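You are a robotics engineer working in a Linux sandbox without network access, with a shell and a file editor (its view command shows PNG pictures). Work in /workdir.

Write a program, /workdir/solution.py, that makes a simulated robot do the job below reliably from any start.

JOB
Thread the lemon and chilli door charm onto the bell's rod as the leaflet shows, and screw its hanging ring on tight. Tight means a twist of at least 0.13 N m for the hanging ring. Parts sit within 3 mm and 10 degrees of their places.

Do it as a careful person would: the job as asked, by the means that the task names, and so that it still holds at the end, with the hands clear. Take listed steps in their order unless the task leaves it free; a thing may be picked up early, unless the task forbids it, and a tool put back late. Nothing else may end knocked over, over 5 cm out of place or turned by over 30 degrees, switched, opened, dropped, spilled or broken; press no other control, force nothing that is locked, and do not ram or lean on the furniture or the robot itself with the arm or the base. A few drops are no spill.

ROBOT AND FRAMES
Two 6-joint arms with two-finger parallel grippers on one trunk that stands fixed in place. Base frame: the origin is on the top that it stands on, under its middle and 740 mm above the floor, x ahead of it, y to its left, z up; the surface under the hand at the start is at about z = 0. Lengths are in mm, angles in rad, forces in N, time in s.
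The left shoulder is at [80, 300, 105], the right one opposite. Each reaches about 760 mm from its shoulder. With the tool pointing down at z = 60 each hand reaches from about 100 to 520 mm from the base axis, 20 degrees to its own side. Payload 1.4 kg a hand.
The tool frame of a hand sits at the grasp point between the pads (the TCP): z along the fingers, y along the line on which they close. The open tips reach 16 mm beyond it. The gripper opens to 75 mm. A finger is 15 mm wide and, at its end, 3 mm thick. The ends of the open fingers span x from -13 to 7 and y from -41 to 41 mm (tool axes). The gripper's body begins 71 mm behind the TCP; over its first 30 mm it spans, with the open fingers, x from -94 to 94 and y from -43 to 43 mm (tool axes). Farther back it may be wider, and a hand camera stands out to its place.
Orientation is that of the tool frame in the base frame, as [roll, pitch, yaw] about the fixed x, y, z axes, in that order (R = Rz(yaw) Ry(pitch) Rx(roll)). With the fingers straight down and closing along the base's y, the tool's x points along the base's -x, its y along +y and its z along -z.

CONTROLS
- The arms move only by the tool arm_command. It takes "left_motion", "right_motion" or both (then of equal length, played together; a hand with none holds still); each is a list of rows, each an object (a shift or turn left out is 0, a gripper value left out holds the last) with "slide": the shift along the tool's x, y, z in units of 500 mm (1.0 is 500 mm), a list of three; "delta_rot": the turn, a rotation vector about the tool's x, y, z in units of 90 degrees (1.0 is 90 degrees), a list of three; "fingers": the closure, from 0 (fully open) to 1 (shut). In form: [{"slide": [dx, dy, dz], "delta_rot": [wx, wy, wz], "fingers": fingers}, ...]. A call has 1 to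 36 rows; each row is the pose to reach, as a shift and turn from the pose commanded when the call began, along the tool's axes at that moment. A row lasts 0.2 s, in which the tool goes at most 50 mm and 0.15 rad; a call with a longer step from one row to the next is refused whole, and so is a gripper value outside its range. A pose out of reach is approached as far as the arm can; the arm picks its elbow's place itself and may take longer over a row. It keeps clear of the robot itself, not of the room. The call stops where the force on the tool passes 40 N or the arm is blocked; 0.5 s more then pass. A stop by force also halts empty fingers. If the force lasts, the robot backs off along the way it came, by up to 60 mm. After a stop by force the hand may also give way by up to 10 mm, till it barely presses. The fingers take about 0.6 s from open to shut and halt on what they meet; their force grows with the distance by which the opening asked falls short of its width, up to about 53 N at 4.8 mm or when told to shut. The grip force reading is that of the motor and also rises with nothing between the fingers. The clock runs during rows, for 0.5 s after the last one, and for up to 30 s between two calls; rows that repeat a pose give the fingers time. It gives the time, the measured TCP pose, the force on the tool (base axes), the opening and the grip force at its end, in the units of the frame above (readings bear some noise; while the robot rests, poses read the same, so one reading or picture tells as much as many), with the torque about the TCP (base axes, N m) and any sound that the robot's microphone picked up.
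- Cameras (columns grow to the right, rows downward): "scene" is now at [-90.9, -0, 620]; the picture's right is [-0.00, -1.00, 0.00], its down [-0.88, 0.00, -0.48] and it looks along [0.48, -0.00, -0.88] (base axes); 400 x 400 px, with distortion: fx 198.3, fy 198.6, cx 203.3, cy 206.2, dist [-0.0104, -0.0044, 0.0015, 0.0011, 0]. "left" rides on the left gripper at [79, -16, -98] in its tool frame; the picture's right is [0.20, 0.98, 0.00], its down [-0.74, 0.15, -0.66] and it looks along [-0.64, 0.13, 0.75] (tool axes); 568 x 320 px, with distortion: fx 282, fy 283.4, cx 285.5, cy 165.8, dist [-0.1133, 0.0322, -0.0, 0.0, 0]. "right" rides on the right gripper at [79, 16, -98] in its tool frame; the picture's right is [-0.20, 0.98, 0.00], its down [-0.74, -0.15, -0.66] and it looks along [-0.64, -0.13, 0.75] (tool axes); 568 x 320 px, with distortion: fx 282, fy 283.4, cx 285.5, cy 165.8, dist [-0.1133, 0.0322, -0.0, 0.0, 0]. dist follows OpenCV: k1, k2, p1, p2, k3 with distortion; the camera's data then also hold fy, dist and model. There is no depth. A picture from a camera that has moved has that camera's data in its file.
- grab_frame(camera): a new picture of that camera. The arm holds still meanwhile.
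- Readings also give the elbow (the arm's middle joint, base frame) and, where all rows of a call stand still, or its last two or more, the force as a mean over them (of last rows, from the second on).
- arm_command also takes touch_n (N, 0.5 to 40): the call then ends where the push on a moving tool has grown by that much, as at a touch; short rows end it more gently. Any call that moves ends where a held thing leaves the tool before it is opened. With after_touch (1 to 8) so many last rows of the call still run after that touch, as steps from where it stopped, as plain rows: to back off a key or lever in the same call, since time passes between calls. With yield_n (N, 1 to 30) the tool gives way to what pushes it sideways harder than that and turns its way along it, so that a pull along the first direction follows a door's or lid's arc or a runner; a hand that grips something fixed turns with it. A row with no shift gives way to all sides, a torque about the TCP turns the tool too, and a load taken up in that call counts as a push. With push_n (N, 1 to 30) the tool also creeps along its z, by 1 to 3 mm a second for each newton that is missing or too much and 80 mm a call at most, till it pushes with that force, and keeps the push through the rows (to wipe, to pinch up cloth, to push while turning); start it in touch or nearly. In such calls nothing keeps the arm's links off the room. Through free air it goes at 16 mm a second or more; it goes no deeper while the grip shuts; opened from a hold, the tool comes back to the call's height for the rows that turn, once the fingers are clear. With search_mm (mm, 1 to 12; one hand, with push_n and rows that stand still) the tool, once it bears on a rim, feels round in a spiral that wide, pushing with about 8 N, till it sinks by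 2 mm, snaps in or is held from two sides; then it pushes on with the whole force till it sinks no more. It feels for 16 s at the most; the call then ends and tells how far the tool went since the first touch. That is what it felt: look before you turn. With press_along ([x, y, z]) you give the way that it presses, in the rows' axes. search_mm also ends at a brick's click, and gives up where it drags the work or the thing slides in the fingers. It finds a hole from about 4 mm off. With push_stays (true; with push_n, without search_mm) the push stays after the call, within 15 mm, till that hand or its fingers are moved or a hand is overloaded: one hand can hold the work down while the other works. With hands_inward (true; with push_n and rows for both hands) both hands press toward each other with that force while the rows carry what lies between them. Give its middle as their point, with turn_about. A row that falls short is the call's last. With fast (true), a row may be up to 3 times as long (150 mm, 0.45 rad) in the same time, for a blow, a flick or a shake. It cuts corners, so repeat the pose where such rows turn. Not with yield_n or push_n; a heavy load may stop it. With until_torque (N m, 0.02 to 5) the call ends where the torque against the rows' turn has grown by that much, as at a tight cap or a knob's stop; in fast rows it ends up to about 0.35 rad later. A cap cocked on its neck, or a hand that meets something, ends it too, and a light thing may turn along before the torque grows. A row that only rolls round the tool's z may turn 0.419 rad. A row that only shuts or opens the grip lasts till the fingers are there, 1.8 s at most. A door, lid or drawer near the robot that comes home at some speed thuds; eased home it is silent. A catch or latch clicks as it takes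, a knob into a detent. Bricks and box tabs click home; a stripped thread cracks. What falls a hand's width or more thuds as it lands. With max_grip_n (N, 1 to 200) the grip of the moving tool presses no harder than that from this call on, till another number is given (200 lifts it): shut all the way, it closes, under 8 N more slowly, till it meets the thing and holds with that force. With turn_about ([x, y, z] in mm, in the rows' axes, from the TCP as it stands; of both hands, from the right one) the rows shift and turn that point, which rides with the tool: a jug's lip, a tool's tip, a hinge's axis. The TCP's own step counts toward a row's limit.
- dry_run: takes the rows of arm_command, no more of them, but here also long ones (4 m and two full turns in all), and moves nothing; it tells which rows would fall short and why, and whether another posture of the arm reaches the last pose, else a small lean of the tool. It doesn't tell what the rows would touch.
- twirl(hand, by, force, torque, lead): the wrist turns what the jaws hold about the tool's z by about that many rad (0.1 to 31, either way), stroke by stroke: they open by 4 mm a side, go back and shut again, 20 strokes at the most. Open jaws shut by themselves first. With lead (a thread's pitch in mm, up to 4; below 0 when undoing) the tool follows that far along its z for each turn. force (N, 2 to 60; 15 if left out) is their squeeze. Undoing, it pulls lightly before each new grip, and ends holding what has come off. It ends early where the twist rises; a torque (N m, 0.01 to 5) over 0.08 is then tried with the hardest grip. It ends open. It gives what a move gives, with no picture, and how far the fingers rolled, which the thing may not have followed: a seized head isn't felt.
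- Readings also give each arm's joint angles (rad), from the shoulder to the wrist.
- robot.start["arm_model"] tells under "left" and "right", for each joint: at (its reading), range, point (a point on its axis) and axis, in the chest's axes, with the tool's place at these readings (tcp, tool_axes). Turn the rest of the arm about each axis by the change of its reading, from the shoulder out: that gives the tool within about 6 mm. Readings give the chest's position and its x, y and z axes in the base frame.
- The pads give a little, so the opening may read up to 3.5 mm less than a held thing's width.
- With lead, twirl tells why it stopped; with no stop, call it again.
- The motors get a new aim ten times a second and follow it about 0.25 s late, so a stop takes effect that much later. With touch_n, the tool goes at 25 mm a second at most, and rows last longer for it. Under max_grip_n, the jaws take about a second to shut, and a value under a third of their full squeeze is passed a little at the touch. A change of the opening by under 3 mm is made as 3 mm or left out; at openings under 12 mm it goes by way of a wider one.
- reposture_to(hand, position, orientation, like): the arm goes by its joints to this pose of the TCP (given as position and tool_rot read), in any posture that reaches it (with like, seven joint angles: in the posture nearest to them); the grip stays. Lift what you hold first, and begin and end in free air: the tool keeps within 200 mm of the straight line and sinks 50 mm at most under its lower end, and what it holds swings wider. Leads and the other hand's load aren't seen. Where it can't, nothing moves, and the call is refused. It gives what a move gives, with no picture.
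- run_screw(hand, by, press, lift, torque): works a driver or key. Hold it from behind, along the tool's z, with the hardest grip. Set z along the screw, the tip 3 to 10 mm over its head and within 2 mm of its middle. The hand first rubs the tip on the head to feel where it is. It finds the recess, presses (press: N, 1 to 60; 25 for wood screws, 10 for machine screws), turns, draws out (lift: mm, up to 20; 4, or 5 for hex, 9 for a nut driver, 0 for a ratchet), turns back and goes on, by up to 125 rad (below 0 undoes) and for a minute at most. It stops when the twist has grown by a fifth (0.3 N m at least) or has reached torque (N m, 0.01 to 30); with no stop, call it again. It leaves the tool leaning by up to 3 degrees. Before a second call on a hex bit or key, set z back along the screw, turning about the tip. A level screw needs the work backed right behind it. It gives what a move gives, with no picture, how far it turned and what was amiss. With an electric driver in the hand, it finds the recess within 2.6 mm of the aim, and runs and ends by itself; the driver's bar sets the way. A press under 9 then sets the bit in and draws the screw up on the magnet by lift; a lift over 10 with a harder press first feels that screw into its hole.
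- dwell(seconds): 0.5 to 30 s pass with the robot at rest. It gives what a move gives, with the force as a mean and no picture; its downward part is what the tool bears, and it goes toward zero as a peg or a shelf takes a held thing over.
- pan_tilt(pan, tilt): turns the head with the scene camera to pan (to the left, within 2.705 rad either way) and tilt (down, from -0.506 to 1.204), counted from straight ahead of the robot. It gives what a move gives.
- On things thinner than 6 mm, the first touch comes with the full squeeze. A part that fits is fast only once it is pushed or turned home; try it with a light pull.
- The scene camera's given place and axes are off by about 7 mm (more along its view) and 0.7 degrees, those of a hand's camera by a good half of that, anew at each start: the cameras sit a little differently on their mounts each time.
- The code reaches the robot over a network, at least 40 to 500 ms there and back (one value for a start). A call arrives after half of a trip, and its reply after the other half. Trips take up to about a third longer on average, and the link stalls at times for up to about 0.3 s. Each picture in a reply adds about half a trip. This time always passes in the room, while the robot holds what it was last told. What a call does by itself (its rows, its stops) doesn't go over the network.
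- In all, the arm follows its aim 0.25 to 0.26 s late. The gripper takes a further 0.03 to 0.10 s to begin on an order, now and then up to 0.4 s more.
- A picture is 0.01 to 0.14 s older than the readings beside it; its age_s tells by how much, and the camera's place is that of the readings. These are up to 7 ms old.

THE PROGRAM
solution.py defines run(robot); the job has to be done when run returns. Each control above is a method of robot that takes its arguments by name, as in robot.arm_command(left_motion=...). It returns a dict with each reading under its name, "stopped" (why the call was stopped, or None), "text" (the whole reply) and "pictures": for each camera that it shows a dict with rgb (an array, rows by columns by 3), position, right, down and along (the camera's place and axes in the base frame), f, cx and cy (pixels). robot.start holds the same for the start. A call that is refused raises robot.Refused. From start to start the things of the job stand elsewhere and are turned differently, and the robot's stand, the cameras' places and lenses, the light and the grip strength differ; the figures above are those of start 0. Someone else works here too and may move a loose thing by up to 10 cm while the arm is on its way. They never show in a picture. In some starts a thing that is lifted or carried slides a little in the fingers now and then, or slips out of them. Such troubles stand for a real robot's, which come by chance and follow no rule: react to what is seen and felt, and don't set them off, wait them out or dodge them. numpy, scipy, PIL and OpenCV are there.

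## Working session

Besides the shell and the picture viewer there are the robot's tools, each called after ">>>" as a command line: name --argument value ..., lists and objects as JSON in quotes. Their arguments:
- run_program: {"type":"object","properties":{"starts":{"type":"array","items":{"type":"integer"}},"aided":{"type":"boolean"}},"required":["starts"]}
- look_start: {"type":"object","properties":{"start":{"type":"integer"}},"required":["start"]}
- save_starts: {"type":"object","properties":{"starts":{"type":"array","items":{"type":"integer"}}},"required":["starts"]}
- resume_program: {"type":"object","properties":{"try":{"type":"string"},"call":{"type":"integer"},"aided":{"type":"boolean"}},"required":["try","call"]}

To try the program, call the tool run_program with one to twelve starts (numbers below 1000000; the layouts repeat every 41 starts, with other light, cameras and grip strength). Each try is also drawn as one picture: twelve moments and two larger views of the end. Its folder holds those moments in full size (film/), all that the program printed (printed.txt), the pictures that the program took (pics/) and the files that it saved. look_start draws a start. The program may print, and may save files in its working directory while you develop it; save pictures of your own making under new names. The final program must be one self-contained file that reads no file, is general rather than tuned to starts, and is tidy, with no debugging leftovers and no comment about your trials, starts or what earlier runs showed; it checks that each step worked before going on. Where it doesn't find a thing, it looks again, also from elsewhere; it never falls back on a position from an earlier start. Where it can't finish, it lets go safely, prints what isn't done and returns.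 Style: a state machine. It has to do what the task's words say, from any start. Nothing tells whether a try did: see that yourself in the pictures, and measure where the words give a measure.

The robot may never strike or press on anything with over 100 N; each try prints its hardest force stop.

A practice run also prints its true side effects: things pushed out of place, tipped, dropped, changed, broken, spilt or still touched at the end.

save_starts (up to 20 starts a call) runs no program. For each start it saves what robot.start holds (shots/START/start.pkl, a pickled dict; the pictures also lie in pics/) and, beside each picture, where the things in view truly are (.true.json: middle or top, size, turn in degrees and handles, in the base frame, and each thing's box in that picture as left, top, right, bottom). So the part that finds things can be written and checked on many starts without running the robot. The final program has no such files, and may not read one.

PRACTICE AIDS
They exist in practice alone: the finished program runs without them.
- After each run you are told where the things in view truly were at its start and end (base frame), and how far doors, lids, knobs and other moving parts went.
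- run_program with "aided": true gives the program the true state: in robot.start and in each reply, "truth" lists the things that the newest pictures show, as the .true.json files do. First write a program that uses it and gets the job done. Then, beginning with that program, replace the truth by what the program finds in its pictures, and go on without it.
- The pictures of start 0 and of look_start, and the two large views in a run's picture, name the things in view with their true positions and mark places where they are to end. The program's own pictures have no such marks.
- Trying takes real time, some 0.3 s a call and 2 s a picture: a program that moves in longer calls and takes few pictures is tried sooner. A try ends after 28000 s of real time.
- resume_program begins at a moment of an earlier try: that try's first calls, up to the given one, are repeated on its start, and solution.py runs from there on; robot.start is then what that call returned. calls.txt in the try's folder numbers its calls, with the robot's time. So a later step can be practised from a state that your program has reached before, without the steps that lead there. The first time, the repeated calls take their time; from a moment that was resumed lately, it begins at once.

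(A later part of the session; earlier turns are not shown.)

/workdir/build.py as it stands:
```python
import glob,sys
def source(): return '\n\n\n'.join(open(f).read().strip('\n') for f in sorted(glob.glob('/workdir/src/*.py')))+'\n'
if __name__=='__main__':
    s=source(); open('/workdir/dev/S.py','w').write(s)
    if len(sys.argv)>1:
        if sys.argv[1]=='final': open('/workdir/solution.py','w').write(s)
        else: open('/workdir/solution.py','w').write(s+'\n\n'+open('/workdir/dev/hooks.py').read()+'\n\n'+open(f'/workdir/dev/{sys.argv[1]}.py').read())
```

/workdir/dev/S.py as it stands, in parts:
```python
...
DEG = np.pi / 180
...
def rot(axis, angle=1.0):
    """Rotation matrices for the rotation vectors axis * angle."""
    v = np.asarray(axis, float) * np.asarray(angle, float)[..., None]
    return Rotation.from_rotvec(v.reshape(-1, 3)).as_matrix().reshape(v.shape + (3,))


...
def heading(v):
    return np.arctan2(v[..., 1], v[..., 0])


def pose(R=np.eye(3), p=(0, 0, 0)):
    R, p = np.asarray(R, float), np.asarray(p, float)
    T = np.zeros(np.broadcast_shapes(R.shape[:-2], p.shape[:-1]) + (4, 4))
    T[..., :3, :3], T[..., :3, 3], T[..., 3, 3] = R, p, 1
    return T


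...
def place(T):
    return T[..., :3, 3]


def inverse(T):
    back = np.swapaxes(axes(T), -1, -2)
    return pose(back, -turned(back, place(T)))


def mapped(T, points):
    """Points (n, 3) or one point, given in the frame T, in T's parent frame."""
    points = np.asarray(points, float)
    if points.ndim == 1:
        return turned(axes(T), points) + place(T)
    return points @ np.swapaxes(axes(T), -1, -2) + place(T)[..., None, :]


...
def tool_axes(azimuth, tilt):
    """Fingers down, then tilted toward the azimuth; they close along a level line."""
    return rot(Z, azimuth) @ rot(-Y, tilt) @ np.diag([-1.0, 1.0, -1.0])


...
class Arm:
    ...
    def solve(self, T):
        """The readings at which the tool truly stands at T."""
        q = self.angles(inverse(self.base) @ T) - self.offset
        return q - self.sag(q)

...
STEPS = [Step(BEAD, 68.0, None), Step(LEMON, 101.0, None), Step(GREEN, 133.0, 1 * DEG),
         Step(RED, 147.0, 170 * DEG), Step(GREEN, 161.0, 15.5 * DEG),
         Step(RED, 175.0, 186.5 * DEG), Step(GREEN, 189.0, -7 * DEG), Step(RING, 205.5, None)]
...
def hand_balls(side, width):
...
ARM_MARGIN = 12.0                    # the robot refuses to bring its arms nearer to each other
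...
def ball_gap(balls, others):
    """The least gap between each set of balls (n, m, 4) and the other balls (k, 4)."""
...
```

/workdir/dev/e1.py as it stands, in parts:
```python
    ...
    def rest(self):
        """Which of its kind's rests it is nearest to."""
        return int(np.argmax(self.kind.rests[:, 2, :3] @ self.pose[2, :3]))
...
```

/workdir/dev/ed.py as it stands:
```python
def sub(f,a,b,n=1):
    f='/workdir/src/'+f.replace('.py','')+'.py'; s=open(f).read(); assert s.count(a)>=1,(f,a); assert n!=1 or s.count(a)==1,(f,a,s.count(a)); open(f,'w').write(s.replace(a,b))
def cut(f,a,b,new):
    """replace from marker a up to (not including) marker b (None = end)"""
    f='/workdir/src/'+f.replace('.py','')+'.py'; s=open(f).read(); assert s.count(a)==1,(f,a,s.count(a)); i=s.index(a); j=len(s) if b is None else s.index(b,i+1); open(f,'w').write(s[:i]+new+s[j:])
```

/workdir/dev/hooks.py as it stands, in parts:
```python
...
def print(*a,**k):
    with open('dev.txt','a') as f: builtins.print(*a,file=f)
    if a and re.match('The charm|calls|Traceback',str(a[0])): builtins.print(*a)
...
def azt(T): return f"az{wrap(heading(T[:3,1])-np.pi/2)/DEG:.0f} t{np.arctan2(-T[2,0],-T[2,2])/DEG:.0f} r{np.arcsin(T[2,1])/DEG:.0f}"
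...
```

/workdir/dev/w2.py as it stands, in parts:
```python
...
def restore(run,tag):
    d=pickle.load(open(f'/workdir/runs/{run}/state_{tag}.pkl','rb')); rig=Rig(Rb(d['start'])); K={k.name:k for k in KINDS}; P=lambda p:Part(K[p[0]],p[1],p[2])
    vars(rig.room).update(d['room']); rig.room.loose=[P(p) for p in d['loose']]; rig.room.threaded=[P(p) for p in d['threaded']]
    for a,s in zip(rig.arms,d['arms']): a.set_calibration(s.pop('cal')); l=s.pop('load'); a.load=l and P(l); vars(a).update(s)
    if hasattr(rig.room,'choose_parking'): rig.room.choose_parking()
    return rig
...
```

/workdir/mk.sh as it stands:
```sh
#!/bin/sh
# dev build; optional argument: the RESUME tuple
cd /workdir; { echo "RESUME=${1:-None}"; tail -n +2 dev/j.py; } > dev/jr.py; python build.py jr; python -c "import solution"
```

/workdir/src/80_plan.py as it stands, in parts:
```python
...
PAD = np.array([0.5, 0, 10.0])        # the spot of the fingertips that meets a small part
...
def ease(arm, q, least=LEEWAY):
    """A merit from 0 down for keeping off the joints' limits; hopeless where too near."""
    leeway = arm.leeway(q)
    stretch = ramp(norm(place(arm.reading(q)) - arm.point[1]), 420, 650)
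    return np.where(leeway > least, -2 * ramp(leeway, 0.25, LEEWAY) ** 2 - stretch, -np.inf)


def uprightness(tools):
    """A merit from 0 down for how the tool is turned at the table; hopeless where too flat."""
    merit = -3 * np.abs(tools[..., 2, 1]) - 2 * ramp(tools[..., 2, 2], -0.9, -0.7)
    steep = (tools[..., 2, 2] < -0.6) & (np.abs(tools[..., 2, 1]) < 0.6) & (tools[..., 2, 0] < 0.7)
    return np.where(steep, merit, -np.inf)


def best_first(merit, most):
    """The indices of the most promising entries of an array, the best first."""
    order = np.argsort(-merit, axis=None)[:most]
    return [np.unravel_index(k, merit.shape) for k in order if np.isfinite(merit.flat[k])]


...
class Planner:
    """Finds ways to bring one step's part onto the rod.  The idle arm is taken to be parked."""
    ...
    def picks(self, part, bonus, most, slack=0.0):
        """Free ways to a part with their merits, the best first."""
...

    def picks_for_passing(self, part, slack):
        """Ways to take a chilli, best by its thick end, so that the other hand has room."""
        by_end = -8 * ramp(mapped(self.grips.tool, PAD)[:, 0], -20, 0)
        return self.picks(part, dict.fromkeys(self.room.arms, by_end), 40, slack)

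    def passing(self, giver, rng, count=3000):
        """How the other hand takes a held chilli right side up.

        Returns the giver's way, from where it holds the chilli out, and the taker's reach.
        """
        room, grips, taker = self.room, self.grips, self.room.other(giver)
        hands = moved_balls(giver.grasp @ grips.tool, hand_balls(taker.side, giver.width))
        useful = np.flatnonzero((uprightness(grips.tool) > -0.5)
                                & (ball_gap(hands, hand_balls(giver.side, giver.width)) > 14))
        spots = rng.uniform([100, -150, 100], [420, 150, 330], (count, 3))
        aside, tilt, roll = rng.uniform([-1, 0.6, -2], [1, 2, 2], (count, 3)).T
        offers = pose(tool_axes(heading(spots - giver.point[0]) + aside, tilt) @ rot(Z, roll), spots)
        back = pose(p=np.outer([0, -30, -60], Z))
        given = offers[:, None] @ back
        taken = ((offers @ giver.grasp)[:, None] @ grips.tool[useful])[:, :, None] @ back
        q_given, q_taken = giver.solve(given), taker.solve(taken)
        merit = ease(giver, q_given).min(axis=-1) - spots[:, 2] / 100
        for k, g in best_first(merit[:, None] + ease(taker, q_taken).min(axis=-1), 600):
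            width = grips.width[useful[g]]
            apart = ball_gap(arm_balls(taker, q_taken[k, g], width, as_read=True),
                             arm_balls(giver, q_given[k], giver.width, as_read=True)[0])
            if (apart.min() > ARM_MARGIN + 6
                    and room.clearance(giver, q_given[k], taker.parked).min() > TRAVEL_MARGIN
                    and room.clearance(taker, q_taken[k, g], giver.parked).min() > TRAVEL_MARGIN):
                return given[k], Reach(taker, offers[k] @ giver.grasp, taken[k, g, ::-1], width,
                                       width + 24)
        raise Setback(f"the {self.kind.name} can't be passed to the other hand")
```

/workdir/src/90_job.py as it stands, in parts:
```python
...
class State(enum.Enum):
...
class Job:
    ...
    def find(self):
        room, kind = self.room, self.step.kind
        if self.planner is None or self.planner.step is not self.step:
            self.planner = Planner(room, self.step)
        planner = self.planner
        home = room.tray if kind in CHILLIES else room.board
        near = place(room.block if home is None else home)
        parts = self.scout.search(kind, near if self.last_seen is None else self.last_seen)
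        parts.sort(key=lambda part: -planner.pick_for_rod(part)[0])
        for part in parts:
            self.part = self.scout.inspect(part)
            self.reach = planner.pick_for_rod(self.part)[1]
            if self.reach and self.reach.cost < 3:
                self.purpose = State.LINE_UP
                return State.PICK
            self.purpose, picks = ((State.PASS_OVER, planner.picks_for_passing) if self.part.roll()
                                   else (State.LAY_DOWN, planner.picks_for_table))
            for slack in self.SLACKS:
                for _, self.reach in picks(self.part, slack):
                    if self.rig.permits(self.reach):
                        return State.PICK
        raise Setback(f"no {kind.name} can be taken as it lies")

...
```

```bash
cd /workdir && cat dev/ed.py && cd dev && python - <<'E'
from ed import *
cut('80_plan.py','    def picks_for_passing','    def passing(','''    def picks_for_passing(self, part, slack):
        """Ways to take a chilli that lies rolled over so that the other hand can right it.

        The fingers take one end, best by two flat sides, and have their narrow edge to the rest.
        """
        if abs(part.roll()) < 60 * DEG:
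            return []
        tools = self.grips.tool
        by_end = mapped(tools, PAD)[:, 0] * np.sign(tools[:, 0, 0]) < -15
        roll = np.abs(np.arctan2(tools[:, 1, 2], -tools[:, 2, 2]))
        bonus = np.where(by_end & (roll > 65 * DEG), -5 * np.abs(np.sin(2 * roll)), -np.inf)
        return self.picks(part, dict.fromkeys(self.room.arms, bonus), 10, slack)

''')
sub('80_plan.py','''        aside, tilt, roll = rng.uniform([-1, 0.6, -2], [1, 2, 2], (count, 3)).T
        offers = pose(tool_axes(heading(spots - giver.point[0]) + aside, tilt) @ rot(Z, roll), spots)
        back = pose(p=np.outer([0, -30, -60], Z))
''','''        aside, tilt, roll = rng.uniform([-1, 0.6, -2], [1, 2, 2], (count, 3)).T
        R = tool_axes(heading(spots - giver.point[0]) + aside, tilt) @ rot(Z, roll)
        offers, back = pose(R, spots), pose(p=np.outer([0, -30, -60], Z))
''')
sub('90_job.py','''            self.purpose, picks = ((State.PASS_OVER, planner.picks_for_passing) if self.part.roll()
                                   else (State.LAY_DOWN, planner.picks_for_table))
            for slack in self.SLACKS:
                for _, self.reach in picks(self.part, slack):
''','''            detours = {State.PASS_OVER: planner.picks_for_passing,
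                       State.LAY_DOWN: planner.picks_for_table}
            for slack, self.purpose in itertools.product(self.SLACKS, detours):
                for _, self.reach in detours[self.purpose](self.part, slack):
''')
E
cd .. && python build.py && cd dev && cat > t26.py <<'E'
from w2 import *
import time
rig=restore('042_start324',312); room=rig.room
part=[p for p in room.loose if p.kind is RED][0]; pl=Planner(room,STEPS[5]); P0=part.pose.copy()
for roll in (180,135,90,68,-68,-90,-135):
  for yaw,y in ((30,380),(210,-380),(120,300),(300,-300)):
    part.pose=pose(rot(Z,yaw*DEG)@rot(X,roll*DEG),[300,y,8]); t=time.time()
    o=pl.picks_for_passing(part,0)
    if not o: print(roll,yaw,'no pick'); continue
    r=o[0][1]; a=r.arm; a.load=part; a.grasp=inverse(r.way[-1])@r.frame; a.width=16.3; t1=time.time()-t
    try:
        way,re_=pl.passing(a,rig.rng); s=f'at {place(way[0]).round()} taker {mapped(inverse(re_.frame)@re_.way[-1],PAD).round()[0]} {azt(inverse(re_.frame)@re_.way[-1])} q {a.solve(way[0]).round(1)} {re_.arm.solve(re_.way[-1]).round(1)}'
    except Setback as e: s=str(e)
    print(roll,a.name,azt(r.way[-1]),mapped(inverse(a.grasp),PAD).round()[0],s,round(time.time()-t,1)); a.load=None; a.width=75
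E
python t26.py
```

```text
def sub(f,a,b,n=1):
    f='/workdir/src/'+f.replace('.py','')+'.py'; s=open(f).read(); assert s.count(a)>=1,(f,a); assert n!=1 or s.count(a)==1,(f,a,s.count(a)); open(f,'w').write(s.replace(a,b))
def cut(f,a,b,new):
    """replace from marker a up to (not including) marker b (None = end)"""
    f='/workdir/src/'+f.replace('.py','')+'.py'; s=open(f).read(); assert s.count(a)==1,(f,a,s.count(a)); i=s.index(a); j=len(s) if b is None else s.index(b,i+1); open(f,'w').write(s[:i]+new+s[j:])
180 left az30 t10 r-0 21.0 at [218.  23. 230.] taker -21.0 az-180 t-20 r-0 q [ 0.5 -0.4  2.7 -0.7  0.7  1.7] [ 1.6 -0.7  2.7 -0.4  2.  -1.4] 2.0
180 right az30 t-20 r-0 -21.0 at [330. -22. 206.] taker 11.0 az0 t20 r0 q [ 0.6 -0.5  2.6 -0.6  0.8 -1.5] [ 0.5  0.   2.5 -1.   1.   1.8] 1.4
180 left az-240 t-20 r-0 21.0 at [119.  30. 290.] taker -21.0 az0 t30 r-0 q [ 1.3 -1.1  2.6  0.   1.7  1.2] [ 1.  -0.8  2.6 -0.5  0.7  1.2] 1.7
180 right az-60 t-10 r-0 21.0 at [221.  83. 220.] taker -21.0 az-180 t30 r-0 q [ 1.2 -0.3  2.6 -1.   1.4 -0.7] [ 0.2 -0.6  2.4  0.7  0.8  1.5] 1.4
135 left az30 t-0 r-21 21.0 at [407.  22. 165.] taker -21.0 az0 t20 r0 q [0.3 0.4 1.6 0.5 0.5 0.7] [ 0.5  0.1  2.5 -1.2  0.8  1.5] 1.3
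135 right az-150 t-0 r-21 21.0 at [209.  22. 228.] taker -11.0 az-180 t20 r-0 q [ 1.  -0.6  2.4 -0.   0.9 -1.3] [ 0.5 -0.6  2.6 -0.1  0.8  1.7] 1.5
135 left az-240 t-0 r15 21.0 at [343. 102. 145.] taker -21.0 az0 t30 r-0 q [ 0.2 -0.3  2.5 -0.1  0.9  1.4] [0.7 0.2 1.7 0.4 0.8 0.6] 1.6
135 right az-60 t-0 r15 21.0 at [147.  27. 173.] taker -21.0 az-180 t10 r-0 q [ 1.4 -0.4  2.2  0.5  1.3 -1.7] [ 0.6 -0.7  2.8 -0.2  0.9  1.4] 1.5
90 left az30 t20 r6 21.0 at [ 199. -150.  121.] taker -21.0 az-180 t10 r0 q [1.1 0.3 1.8 0.2 1.  0.6] [ 1.8 -0.8  2.5  0.8  2.1 -0.9] 0.9
90 right az30 t10 r-6 -21.0 the red chilli can't be passed to the other hand 1.9
90 left az-240 t-20 r6 21.0 at [409.  39. 119.] taker -21.0 az0 t30 r-0 q [ 0.3  0.2  2.1 -0.2  0.7  1.3] [0.7 0.2 1.6 0.7 1.2 0.1] 1.8
90 right az-60 t20 r6 21.0 at [174.  47. 119.] taker -21.0 az-180 t10 r0 q [ 1.4 -0.3  2.3  0.2  1.5 -1.5] [ 0.7 -0.2  2.2  0.6  1.   0.5] 0.7
68 left az30 t-0 r-16 21.0 at [195. -53. 120.] taker -21.0 az0 t30 r-0 q [ 1.1 -0.2  2.8 -0.6  1.5  1.8] [ 1.1 -0.4  2.1  0.9  1.5  0.6] 1.6
68 right az30 t10 r16 -21.0 at [ 278. -149.  144.] taker 21.0 az0 t-0 r0 q [ 0.1 -0.4  2.3  0.6  0.6  0.1] [ 1.4  0.3  1.7  0.6  1.8 -1.7] 1.4
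68 left az-240 t-10 r-16 21.0 at [225.  89. 135.] taker -21.0 az-180 t20 r0 q [ 0.5 -0.3  2.2  0.8  0.9  0.1] [ 1.5 -0.1  2.1  0.3  1.7 -1.7] 1.7
68 right az-60 t-0 r-16 21.0 at [377. 112. 162.] taker -21.0 az-180 t20 r0 q [ 1.1  0.3  1.6  0.5  1.8 -1.7] [ 0.2  0.3  1.5  0.9  0.7 -0.1] 1.8
-68 left az30 t-0 r4 21.0 at [ 271. -126.  143.] taker -21.0 az-180 t-0 r-0 q [ 1.1  0.2  1.7  0.6  1.3 -1.9] [0.2 0.  1.8 1.  0.9 0.2] 1.0
-68 right az30 t-0 r-4 -21.0 at [197. -98. 191.] taker 11.0 az0 t0 r-0 q [ 1.3 -1.   2.4  0.7  1.6 -1.8] [1.  0.4 1.1 1.2 1.4 0.9] 1.1
-68 left az-240 t-0 r4 21.0 at [ 362. -149.  172.] taker -21.0 az-180 t10 r-0 q [ 1.2  0.4  1.8 -0.1  2.1 -1.6] [ 0.4  0.1  1.5  1.   1.2 -0.4] 1.1
-68 right az-60 t-0 r4 21.0 at [ 235. -118.  133.] taker -21.0 az-180 t-20 r0 q [ 0.4 -0.5  2.3  0.7  1.   0.7] [ 1.4 -0.   2.   0.5  1.7 -1.9] 1.3
-90 left az30 t-0 r-6 21.0 at [ 224. -147.  162.] taker -21.0 az-180 t20 r0 q [ 1.4  0.1  2.   0.1  1.7 -1.7] [ 0.3 -0.6  2.2  0.8  1.1  0.3] 1.4
-90 right az30 t10 r6 -21.0 at [152.  74. 143.] taker 21.0 az0 t20 r-0 q [ 1.4 -0.2  2.1  0.3  1.2 -1.2] [ 0.6 -0.1  2.2  0.9  0.8  0.5] 1.0
-90 left az-240 t-0 r6 21.0 at [164. -22. 145.] taker -21.0 az-180 t10 r-0 q [ 1.4 -0.6  2.8 -0.3  1.6 -1.7] [ 1.  -0.3  2.1  0.7  1.5  0.9] 2.0
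-90 right az-60 t-0 r-6 21.0 the red chilli can't be passed to the other hand 3.4
-135 left az30 t-0 r-3 21.0 at [ 206. -111.  144.] taker -21.0 az-180 t20 r-0 q [ 1.4 -0.   2.5 -0.6  1.8 -1.7] [ 0.2 -0.5  2.5  0.4  0.5  0.3] 1.5
-135 right az30 t-0 r3 -21.0 at [146.  83. 135.] taker 11.0 az0 t10 r0 q [ 1.4 -0.3  2.7 -0.6  1.3 -1.6] [ 0.4 -0.9  2.7  0.5  0.8  1. ] 1.4
-135 left az-240 t-0 r-3 21.0 at [258. -65. 226.] taker -21.0 az-180 t10 r0 q [ 1.1 -0.3  2.4 -0.3  1.3 -1.6] [ 0.3 -0.1  1.8  0.9  0.7  0.4] 1.5
-135 right az-60 t-0 r-3 21.0 at [208. -17. 231.] taker -21.0 az0 t20 r-0 q [ 1.1 -0.8  2.6 -0.1  1.6  0.7] [ 1.  -0.8  2.7 -0.3  1.3  0.6] 1.6
```

```bash
cd /workdir && cd dev && python - <<'E'
from ed import *
sub('80_plan.py','''        useful = np.flatnonzero((uprightness(grips.tool) > -0.5)
                                & (ball_gap(hands, hand_balls(giver.side, giver.width)) > 14))
''','''        between = ball_gap(hands, hand_balls(giver.side, giver.width)) - ARM_MARGIN
        useful = np.flatnonzero((uprightness(grips.tool) > -0.5) & (between > 3))
''')
sub('80_plan.py','''        merit = ease(giver, q_given).min(axis=-1) - spots[:, 2] / 100
        for k, g in best_first(merit[:, None] + ease(taker, q_taken).min(axis=-1), 600):
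''','''        merit = ease(giver, q_given).min(axis=-1) - spots[:, 2] / 100
        merit = merit[:, None] + ease(taker, q_taken).min(axis=-1) + between[useful] / 8
        for k, g in best_first(merit, 600):
''')
sub('80_plan.py','apart.min() > ARM_MARGIN + 6','apart.min() > ARM_MARGIN + 2')
E
cd .. && python build.py && cd dev && python t26.py | cut -c1-90; cat hooks.py j.py; cd ..; ./mk.sh "('042_start324',305,305)"
```

```text
180 left az30 t10 r-0 21.0 at [218.  23. 230.] taker -21.0 az-180 t-0 r-0 q [ 0.5 -0.4  2.
180 right az30 t-20 r-0 -21.0 at [330. -22. 206.] taker 21.0 az0 t10 r0 q [ 0.6 -0.5  2.6 
180 left az-240 t-20 r-0 21.0 at [371.  -4. 301.] taker -21.0 az-180 t10 r-0 q [ 0.5 -0.2 
180 right az-60 t-10 r-0 21.0 at [221.  83. 220.] taker -21.0 az-180 t20 r-0 q [ 1.2 -0.3 
135 left az30 t-0 r-21 21.0 at [387.  87. 186.] taker -21.0 az0 t30 r0 q [ 0.2 -0.1  2.4 -
135 right az-150 t-0 r-21 21.0 at [209.  22. 228.] taker -21.0 az-180 t20 r-0 q [ 1.  -0.6
135 left az-240 t-0 r15 21.0 at [217.  12. 206.] taker -21.0 az-180 t-20 r-0 q [ 0.6 -0.5 
135 right az-60 t-0 r15 21.0 at [147.  27. 173.] taker -21.0 az-180 t10 r-0 q [ 1.4 -0.4  
90 left az30 t20 r6 21.0 at [ 312. -150.  108.] taker -21.0 az-180 t-20 r0 q [0.8 0.7 1.2 
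90 right az30 t10 r-6 -21.0 at [193.  65. 155.] taker 21.0 az0 t10 r-0 q [ 1.2 -0.   1.8  
90 left az-240 t-20 r6 21.0 at [409.  39. 119.] taker -21.0 az0 t30 r-0 q [ 0.3  0.2  2.1 
90 right az-60 t20 r6 21.0 at [174.  47. 119.] taker -21.0 az-180 t10 r0 q [ 1.4 -0.3  2.3
68 left az30 t-0 r-16 21.0 at [210. -10. 199.] taker -21.0 az-180 t-20 r0 q [ 0.9 -0.2  1.
68 right az30 t10 r16 -21.0 at [ 278. -149.  144.] taker 21.0 az0 t-0 r0 q [ 0.1 -0.4  2.3
68 left az-240 t-10 r-16 21.0 at [406.  71. 109.] taker -21.0 az0 t30 r-0 q [0.3 0.1 2.1 0
68 right az-60 t-0 r-16 21.0 at [377. 112. 162.] taker -21.0 az-180 t20 r0 q [ 1.1  0.3  1
-68 left az30 t-0 r4 21.0 at [ 296. -131.  160.] taker -21.0 az-180 t10 r0 q [ 1.2  0.3  1
-68 right az30 t-0 r-4 -21.0 at [197. -98. 191.] taker 21.0 az0 t10 r-0 q [ 1.3 -1.   2.4 
-68 left az-240 t-0 r4 21.0 at [ 362. -149.  172.] taker -21.0 az-180 t10 r-0 q [ 1.2  0.4
-68 right az-60 t-0 r4 21.0 at [ 235. -118.  133.] taker -21.0 az-180 t-20 r0 q [ 0.4 -0.5
-90 left az30 t-0 r-6 21.0 at [ 224. -147.  162.] taker -21.0 az-180 t10 r0 q [ 1.4  0.1  
-90 right az30 t10 r6 -21.0 at [116. -50. 151.] taker 21.0 az0 t-20 r0 q [ 1.7 -0.9  2.6  
-90 left az-240 t-0 r6 21.0 at [164. -22. 145.] taker -21.0 az-180 t-0 r-0 q [ 1.4 -0.6  2
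-90 right az-60 t-0 r-6 21.0 at [214. 135. 157.] taker -21.0 az-180 t-10 r-0 q [1.  0.3 1.
-135 left az30 t-0 r-3 21.0 at [ 206. -111.  144.] taker -21.0 az-180 t10 r-0 q [ 1.4 -0. 
-135 right az30 t-0 r3 -21.0 at [146.  83. 135.] taker 21.0 az0 t-0 r0 q [ 1.4 -0.3  2.7 -
-135 left az-240 t-0 r-3 21.0 at [165.  -4. 251.] taker -21.0 az-180 t-0 r0 q [ 1.4 -0.8  
-135 right az-60 t-0 r-3 21.0 at [ 246. -107.  219.] taker -21.0 az-180 t-20 r0 q [ 0.6 -0
import re, pickle, time, traceback, sys
np.set_printoptions(precision=2, suppress=True, linewidth=170)
import builtins
def print(*a,**k):
    with open('dev.txt','a') as f: builtins.print(*a,file=f)
    if a and re.match('The charm|calls|Traceback',str(a[0])): builtins.print(*a)
class Recorder:
    def __init__(s, robot): s._r=robot; s.start=robot.start; s.Refused=robot.Refused; s.log=[]; s.truth={}; s.t=0; s.base=0; s.last=[]; s.reply={}; s.see(robot.start)
    def see(s, r):
        s.t=r.get('t',s.t)
        if r.get('truth'): s.last=r['truth']
    def __getattr__(s, n):
        f=getattr(s._r,n)
        def g(**k):
            r=f(**k); s.log.append((n,k,{a:b for a,b in r.items() if a not in('text',) or n!='arm_command' or r.get('stopped') or 'sound' in b or 'heard' in b})); s.see(r); s.reply=r
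            if re.search('thud|crack|click|heard|sound',r.get('text','')): print('   HEARD',len(s.log)+s.base,re.findall('.{0,40}(?:thud|crack|click|heard|sound).{0,40}',r['text'])[:1])
            return r
        return g
    def th(s,name): return [t for t in s.last if t['name']==name]
    def ths(s,*names): return ' | '.join(f"{t['name'].split()[-1]} {t['centre']} y{t['yaw']} t{t['tilt']}" for n in names for t in s.th(n))
    def save(s):
        for n,k,x in s.log:
            for p in (x.get('pictures') or {}).values():
                if n=='grab_frame' and p['rgb'].ndim==3: p['rgb']=cv2.imencode('.jpg',p['rgb'],[cv2.IMWRITE_JPEG_QUALITY,98,cv2.IMWRITE_JPEG_SAMPLING_FACTOR,cv2.IMWRITE_JPEG_SAMPLING_FACTOR_444])[1]
            if n!='grab_frame': x.pop('pictures',None)
        pickle.dump(dict(start=s.start,log=s.log),open('log.pkl','wb'))
def recorded(f):
    def run(robot):
        r=Recorder(robot); t=time.time()
        try: f(r)
        except Exception: print(traceback.format_exc()[-1500:])
        finally: r.save(); print('calls',len(r.log),'t',r.t,'real',round(time.time()-t),'cpu',round(time.process_time()))
    return run
NAMES={'coal bead':'coal bead','lemon':'resin lemon','green chilli':'resin chilli','red chilli':'resin chilli','hanging ring':'hanging ring'}
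CENTRE={'coal bead':[0,0,0],'lemon':[0,0,0],'green chilli':[3.6,2.,0],'red chilli':[3.6,2.,0],'hanging ring':[0,0,14.6]}
def versus(robot,kind,T):
    c=mapped(T,CENTRE[kind.name]); ts=robot.th(NAMES[kind.name]) if hasattr(robot,'last') else []
    if not ts: return f'{kind.name[:5]} {c.round(0)} ?'
    t=min(ts,key=lambda t:norm(c-t['centre'])); s=f"{kind.name[:5]} {c.round(0)} err {(c-t['centre']).round(1)} tilt {angle_between(T[:3,2],Z)/DEG:.0f}/{t['tilt']}"
    return s+('' if kind.round else f" yaw {wrap(heading(T[:3,0])-t['yaw']*DEG)/DEG:.0f}")
def azt(T): return f"az{wrap(heading(T[:3,1])-np.pi/2)/DEG:.0f} t{np.arctan2(-T[2,0],-T[2,2])/DEG:.0f} r{np.arcsin(T[2,1])/DEG:.0f}"
def snapshot(rig,tag,extra=None):
    P=lambda p:(p.kind.name,p.pose,p.score); room=rig.room
    d=dict(extra=extra,start=rig.first,gains=rig.gains,room={k:getattr(room,k) for k in('block','rod','board','tray','leaflet','seen')},loose=[P(p) for p in room.loose],threaded=[P(p) for p in room.threaded],
           arms=[dict(cal=a.calibration,load=a.load and P(a.load),**{k:getattr(a,k) for k in('aim','read','q','width','grasp','held_width','way_out')}) for a in rig.arms])
    pickle.dump(d,open(f'state_{tag}.pkl','wb'))
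def restore(robot,f,base=0):
    d=pickle.load(open(f,'rb')); robot.start=d['start']; robot.base=base; rig=Rig(robot); rig.first=d['start']; rig.extra=d.get('extra'); K={k.name:k for k in KINDS}; P=lambda p:Part(K[p[0]],p[1],p[2])
    vars(rig.room).update(d['room']); rig.room.loose=[P(p) for p in d['loose']]; rig.room.threaded=[P(p) for p in d['threaded']]
    for a,s in zip(rig.arms,d['arms']): a.set_calibration(s.pop('cal')); l=s.pop('load'); a.load=l and P(l); vars(a).update(s)
    rig.room.choose_parking()
    return rig
def quick(robot,k):
    rig=Rig(robot); rig.first=robot.start; room=rig.room; import json,glob
    T={t['name']:t for f in glob.glob(f'/workdir/shots/{k}/pics/*.true.json') for t in json.load(open(f))['things']}
    F=lambda n:pose(rot(Z,T[n]['yaw']*DEG),[*T[n]['centre'][:2],0])
    room.block=room.rod=F('threading block'); room.board=F('lemon board'); room.tray=F('chilli tray'); room.leaflet=F('charm leaflet')
    for a,c in zip(rig.arms,pickle.load(open(f'/workdir/dev/cal_start{k}.pkl','rb'))): a.set_calibration(c)
    return rig
def draw(view,items,at=None,r=None,px=400,gam=.8):
    im=(255*np.clip(view.image*.6,0,1)**gam).astype(np.uint8); im[view.hidden>0]=im[view.hidden>0]*[1,.8,1]
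    c=view.pixels(np.array(at,float)); rr=r*view.scale(np.array(at,float)); k=px/(2*rr); o=c-rr
    im=cv2.warpAffine(im,np.array([[k,0,(.5-o[0])*k-.5],[0,k,(.5-o[1])*k-.5]]),(px,px),flags=cv2.INTER_CUBIC)
    for shapes,T in items:
        for sh in shapes:
            p,u,n=view.outline(sh,T)
            if not len(p): continue
            m,c=view.edges(u,n,sh.colour,2)
            for a,cc,mm in zip((u-o+.5)*k-.5,c,m): cv2.circle(im,tuple(int(v) for v in np.rint(a*4)),3,(0,255,255) if cc>.25 and abs(mm)<1.2 else (255,0,255),-1,cv2.LINE_AA,2)
    return np.ascontiguousarray(im[::-1,::-1,::-1])
SHEET=[]
def sheet(ims,label='',cols=6):
    for im in ims: cv2.putText(im,f'{len(SHEET)} {label}',(3,13),0,.45,(0,0,255),1); SHEET.append(im)
    o=SHEET+[SHEET[0]*0]*(-len(SHEET)%cols)
    for j in range(0,len(o),24): cv2.imwrite(f'sheet{j//24}.png',np.vstack([np.hstack(o[i:i+cols]) for i in range(j,min(j+24,len(o)),cols)]))
def watch(cls,name,after):
    f=getattr(cls,name)
    def g(s,*a,**k):
        try: r=f(s,*a,**k)
        except Setback as e:
            try: after(s,None,*a,**k)
            except Exception: pass
            raise
        after(s,r,*a,**k); return r
    setattr(cls,name,g)
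def _sight(s,r,arm,*a):
    own,side,part,rod=s.debug; tip=mapped(rod.pose,ROD_TOP*Z); k=arm.load.kind
    print('   sight',f'{part.support:.2f} {rod.support:.2f}',part.matched.round(),rod.matched.round(),'miss',(mapped(part.pose,-k.half*Z)-tip).round(1),'lean',(part.pose[:2,2]/DEG).round(1),'tip',tip.round(1))
    if r is None or min(part.support,rod.support)<.7: sheet([draw(v,[(b.shapes,b.pose) for b in(part,rod)],(tip+place(part.pose))/2,55 if k in(GREEN,RED) else 45,280) for v in(own,side)],k.name[:5])
watch(Hands,'sight_on_rod',_sight)
_hb=Hands.held_body; HB=[]
def held_body(s,*a): HB.append(_hb(s,*a)); return HB[-1]
Hands.held_body=held_body
_mg=Hands.measure_grasp
def measure_grasp(s,arm):
    HB.clear(); r=_mg(s,arm); m=max(b.support for b in HB)
    if m<.62: print('   grasp support',arm.load.kind.name,round(m,2))
    return r
Hands.measure_grasp=measure_grasp
RESUME=None   # (try, tag, call)
import os
def _log(job,name):
    f=getattr(Job,name)
    def g(s):
        R=s.rig.robot; t,c=R.t,time.process_time()
        try: r=f(s)
        except Setback as e:
            if name=='find': snapshot(s.rig,len(R.log)+R.base,dict(state='FIND',arm=s.reach and s.reach.arm.name,**{k:getattr(s,k) for k in('count','facing','tight','last_seen')}))
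            print(f'{R.t:5.0f} #{len(R.log)+R.base} {name} FAILED',*[f'{a.name[0]} w{a.width} F{a.force} q{a.q}' for a in s.rig.arms if s.rig.stop and a.name in s.rig.stop],{k:v for k,v in R.reply.items() if 'sound' in k or 'heard' in k} or ''); raise
        room=s.room; x=''
        if name=='calibrate': x=f'{place(room.block)} '+' '.join(str((a.calibration[:6]/DEG).round(1)) for a in room.arms)+f' board {room.board is not None and place(room.board).round()} tray {room.tray is not None and place(room.tray).round()} leaf {place(room.leaflet).round()}'
        if name=='find': q=s.reach; x=f'{versus(R,s.part.kind,s.part.pose)} {s.part.score:.2f} {q.arm.name} {azt(q.way[-1])} w{q.width:.0f}+{q.opening-q.width:.0f}'
        if name in('check_grasp','pass_over'): a=s.reach.arm; x=f'w {a.width} {versus(R,s.part.kind,a.tool()@a.grasp)}'
        if name=='line_up' and r is State.THREAD: x=f'{azt(s.reach.arm.tool())} depth {s.descent.depth:.0f}'
        if name=='check': p=room.threaded[-1]; x=f'{versus(R,p.kind,p.pose)} {p.score:.2f} z {p.pose[2,3]:.1f} yaw {room.yaw_of(p.pose)/DEG:.1f} {R.ths("bell rod")}'
        print(f'{R.t:5.0f} #{len(R.log)+R.base} {name} [{R.t-t:.0f}s cpu {time.process_time()-c:.0f}] {x}')
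        if name in('calibrate','check','run_down','tighten','lay_down','find'):
            tag=len(R.log)+R.base; snapshot(s.rig,tag,dict(state='FIND' if name=='find' else r.name,arm=s.reach and s.reach.arm.name,**{k:getattr(s,k) for k in('count','facing','tight','last_seen')}))
        return r
    setattr(Job,name,g)
for _s in State:
    if _s is not State.DONE: _log(Job,_s.name.lower())
def _ring(s,r):
    R=s.rig.robot; t=(R.th('hanging ring') or [None])[0]; C=sorted(R.th('resin chilli'),key=lambda t:-t['centre'][2]); B=(R.th('bell rod') or [None])[0]
    print(f'   ring {s.ring.pose[2,3]-6.5:.1f} gap {s.gap_below():.1f} yaw {heading(s.ring.pose[:3,0])/DEG:.0f} xy {place(s.ring.pose)[:2].round(1)} chilli {heading(s.chilli.pose[:3,0])/DEG:.0f} turn {r and round(r/DEG)} {SC[-2:]}',*(['|',t['foot_top_z'][0],t['yaw'],t['tilt'],[int(c['yaw']) for c in C],B and B['yaw']] if t else []))
watch(Screwing,'sight',_ring)
watch(Screwing,'stroke',lambda s,r,*a:print(f'   = stroke {np.round(a,2)} twist {r and round(r[0],2)} w {WID}',WID.clear() or ''))
WID=[]; watch(Screwing,'sweep',lambda s,r,*a:WID.extend(([] if WID else [f'az{(s.azimuth-s.middle)/DEG:.0f}'])+[s.arm.width]))
def _stack(s,r,*a):
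    R=s.rig.robot; C=sorted(R.th('resin chilli'),key=lambda t:t['centre'][2]); b=heading(s.room.block[:3,0])/DEG
    print('   stack',[round(wrap(s.room.yaw_of(p.pose)-st.yaw)/DEG) for st,p in r or []],SC[-5:],'true',[round(wrap((c['yaw']+2-b)*DEG-st.yaw)/DEG) for c,st in zip([c for c in C if c['centre'][2]>120],STEPS[2:7])],R.ths('hanging ring'))
watch(Scout,'inspect_chillies',_stack)
watch(Hands,'nudge',lambda s,r,arm,way:print('   nudge',arm.name,azt(way[3]),mapped(way[3],12*Z).round()))
_fr=find_on_rod
def find_on_rod(views,room,kind,heights,yaws):
    p=_fr(views,room,kind,heights,yaws)
    if len(heights)>1 or p is None or p.score<.42: sheet([draw(view,[(kind.shapes,p.pose)] if p else [],mapped(room.rod,heights[0]*Z),62,280) for view in views],f'{kind.name[:5]} {p and round(p.score,2)}')
    SC.append(p and round(float(p.score),2))
    return p
SC=[]
_bf=best_fit
def best_fit(kind,guesses,views,*a):
    p=_bf(kind,guesses,views,*a)
    if len(views)>1 and (kind is RING or p.score<.75 or p.roll()): sheet([draw(v,[(kind.shapes,p.pose)],p.balls()[:,:3].mean(0),55 if kind in CHILLIES else 40,280) for v in views[-2:]],f'insp {p.score:.2f}')
    return p
@recorded
def run(robot):
    if not RESUME: job=Job(robot); job.rig.first=robot.start; exec(open('/workdir/dev/x.py').read() if os.path.exists('/workdir/dev/x.py') else '',dict(globals(),job=job)); return job.run()
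    rig=restore(robot,f'/workdir/runs/{RESUME[0]}/state_{RESUME[1]}.pkl',RESUME[2]); job=Job(robot); job.rig=rig; job.room=rig.room; job.scout=Scout(rig); job.hands=Hands(rig,job.scout)
    d=dict(rig.extra or {}); d.update(RESUME[3] if len(RESUME)>3 else {}); first=State[d.pop('state')]; a=d.pop('arm'); job.reach=a and Reach(rig.arms[a=='right'],None,None,None,None); vars(job).update(d)
    if first in(State.TIGHTEN,State.SQUARE_UP): job.screwing=Screwing(rig); rig.withdraw(job.screwing.arm); job.screwing.sight()
    job.survey=lambda:first
    if os.path.exists('/workdir/dev/x.py'): exec(open('/workdir/dev/x.py').read(),dict(globals(),job=job))
    job.run()
```

>>> resume_program --try "042_start324" --call 305 --aided true

```text
start 324: the program ran to its end; ended at 876 s after 36 calls; force stops 0; side effects: none; picture: runs/044_start324/film.png
truly, at the start (base frame, mm): coal bead middle [387.0, 91.0, 10.0], turned 177.0 degrees; resin lemon middle [299.0, 128.0, 35.0], turned -94.0 degrees; resin chilli middle [165.0, -212.0, 7.0], turned 103.0 degrees; resin chilli middle [371.0, -209.0, 11.0], turned -95.0 degrees; resin chilli middle [246.0, -228.0, 11.0], turned -73.0 degrees; resin chilli middle [328.0, -209.0, 11.0], turned -86.0 degrees; resin chilli middle [410.0, -211.0, 11.0], turned 94.0 degrees; hanging ring middle [309.0, 267.0, 16.0], turned -4.0 degrees; chilli tray middle [326.0, -210.0, 6.0], turned -90.0 degrees; lemon board middle [305.0, 193.0, 12.0], turned -74.0 degrees; charm leaflet middle [591.0, -49.0, 133.0], turned -94.0 degrees; bell rod middle [286.0, -10.0, 114.0], turned -90.0 degrees; threading block middle [286.0, -10.0, 14.0], turned -90.0 degrees
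truly, at the end (base frame, mm): resin lemon middle [287.0, -10.0, 101.0], turned 165.0 degrees; resin chilli middle [165.0, -212.0, 7.0], turned 103.0 degrees; resin chilli middle [422.0, 47.0, 7.0], turned 60.0 degrees; resin chilli middle [289.0, -13.0, 161.0], turned -74.0 degrees; resin chilli middle [285.0, -6.0, 147.0], turned 82.0 degrees; resin chilli middle [288.0, -14.0, 133.0], turned -89.0 degrees; hanging ring middle [309.0, 267.0, 16.0], turned -4.0 degrees; lemon board middle [305.0, 193.0, 12.0], turned -74.0 degrees; bell rod middle [286.0, -10.0, 114.0], turned -89.0 degrees; threading block middle [287.0, -10.0, 14.0], turned -90.0 degrees; charm leaflet middle [591.0, -49.0, 133.0], turned -94.0 degrees; chilli tray middle [326.0, -210.0, 6.0], turned -90.0 degrees
calls 36 t 875.6 real 123 cpu 8
```

```bash
cd /workdir && cat runs/044_start324/dev.txt; cat dev/t24.py; cd dev; python t24.py 044_start324 36
```

```text
  785 #311 find [12s cpu 2] red c [143. -75.   7.] err [2.2 1.7 0.5] tilt 176/180 yaw -1 0.89 right az-16 t10 r4 w14+16
  805 #318 pick [20s cpu 0] 
   grasp support red chilli 0.29
  805 #319 check_grasp [0s cpu 0] w 13.3 red c [132. -80.  66.] err [ 4.7  2.4 -0.2] tilt 177/179 yaw -13
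  838 #329 pass_over [33s cpu 2] w 15.9 red c [286.  75. 287.] err [ 6.1 -1.6  2.2] tilt 81/87 yaw -4
  838 #330 check_grasp [0s cpu 0] w 15.9 red c [280.  78. 285.] err [0.4 1.1 0.1] tilt 83/87 yaw -1
  862 #337 lay_down [24s cpu 1] 
  876 #341 find [13s cpu 3] red c [422.  49.   8.] err [-0.1  1.6  0.5] tilt 0/0 yaw 2 0.86 left az-118 t30 r0 w17+16
calls 36 t 875.6 real 123 cpu 8
from w2 import *
import sys
run=sys.argv[1]
rig,_=at('042_start324',291); L=load(run); a=rig.arms[1]
for i in range(1,min(len(L['log']),int(sys.argv[2]))):
    n,k,x=L['log'][i-1]
    if n=='arm_command' and 'right_motion' in k:
        a.note(x); C=[t for t in x.get('truth',[]) if t['name']=='resin chilli' and t['centre'][2]<100 and t['centre'][1]>-150]
        T=a.tool()
        if C and (a.width<19 or globals().get('W',30)<19): print(i,len(k['right_motion']),'w',a.width,'tcp',place(T).round(),'lean',round(np.arcsin(T[2,1])/DEG),[(c['centre'],c['tilt']) for c in C])
        W=a.width
12 1 w 13.5 tcp [156. -87.  19.] lean 3 [([136.0, -84.0, 7.0], 179)]
13 9 w 13.3 tcp [148. -85.  78.] lean 3 [([127.0, -82.0, 66.0], 179)]
```

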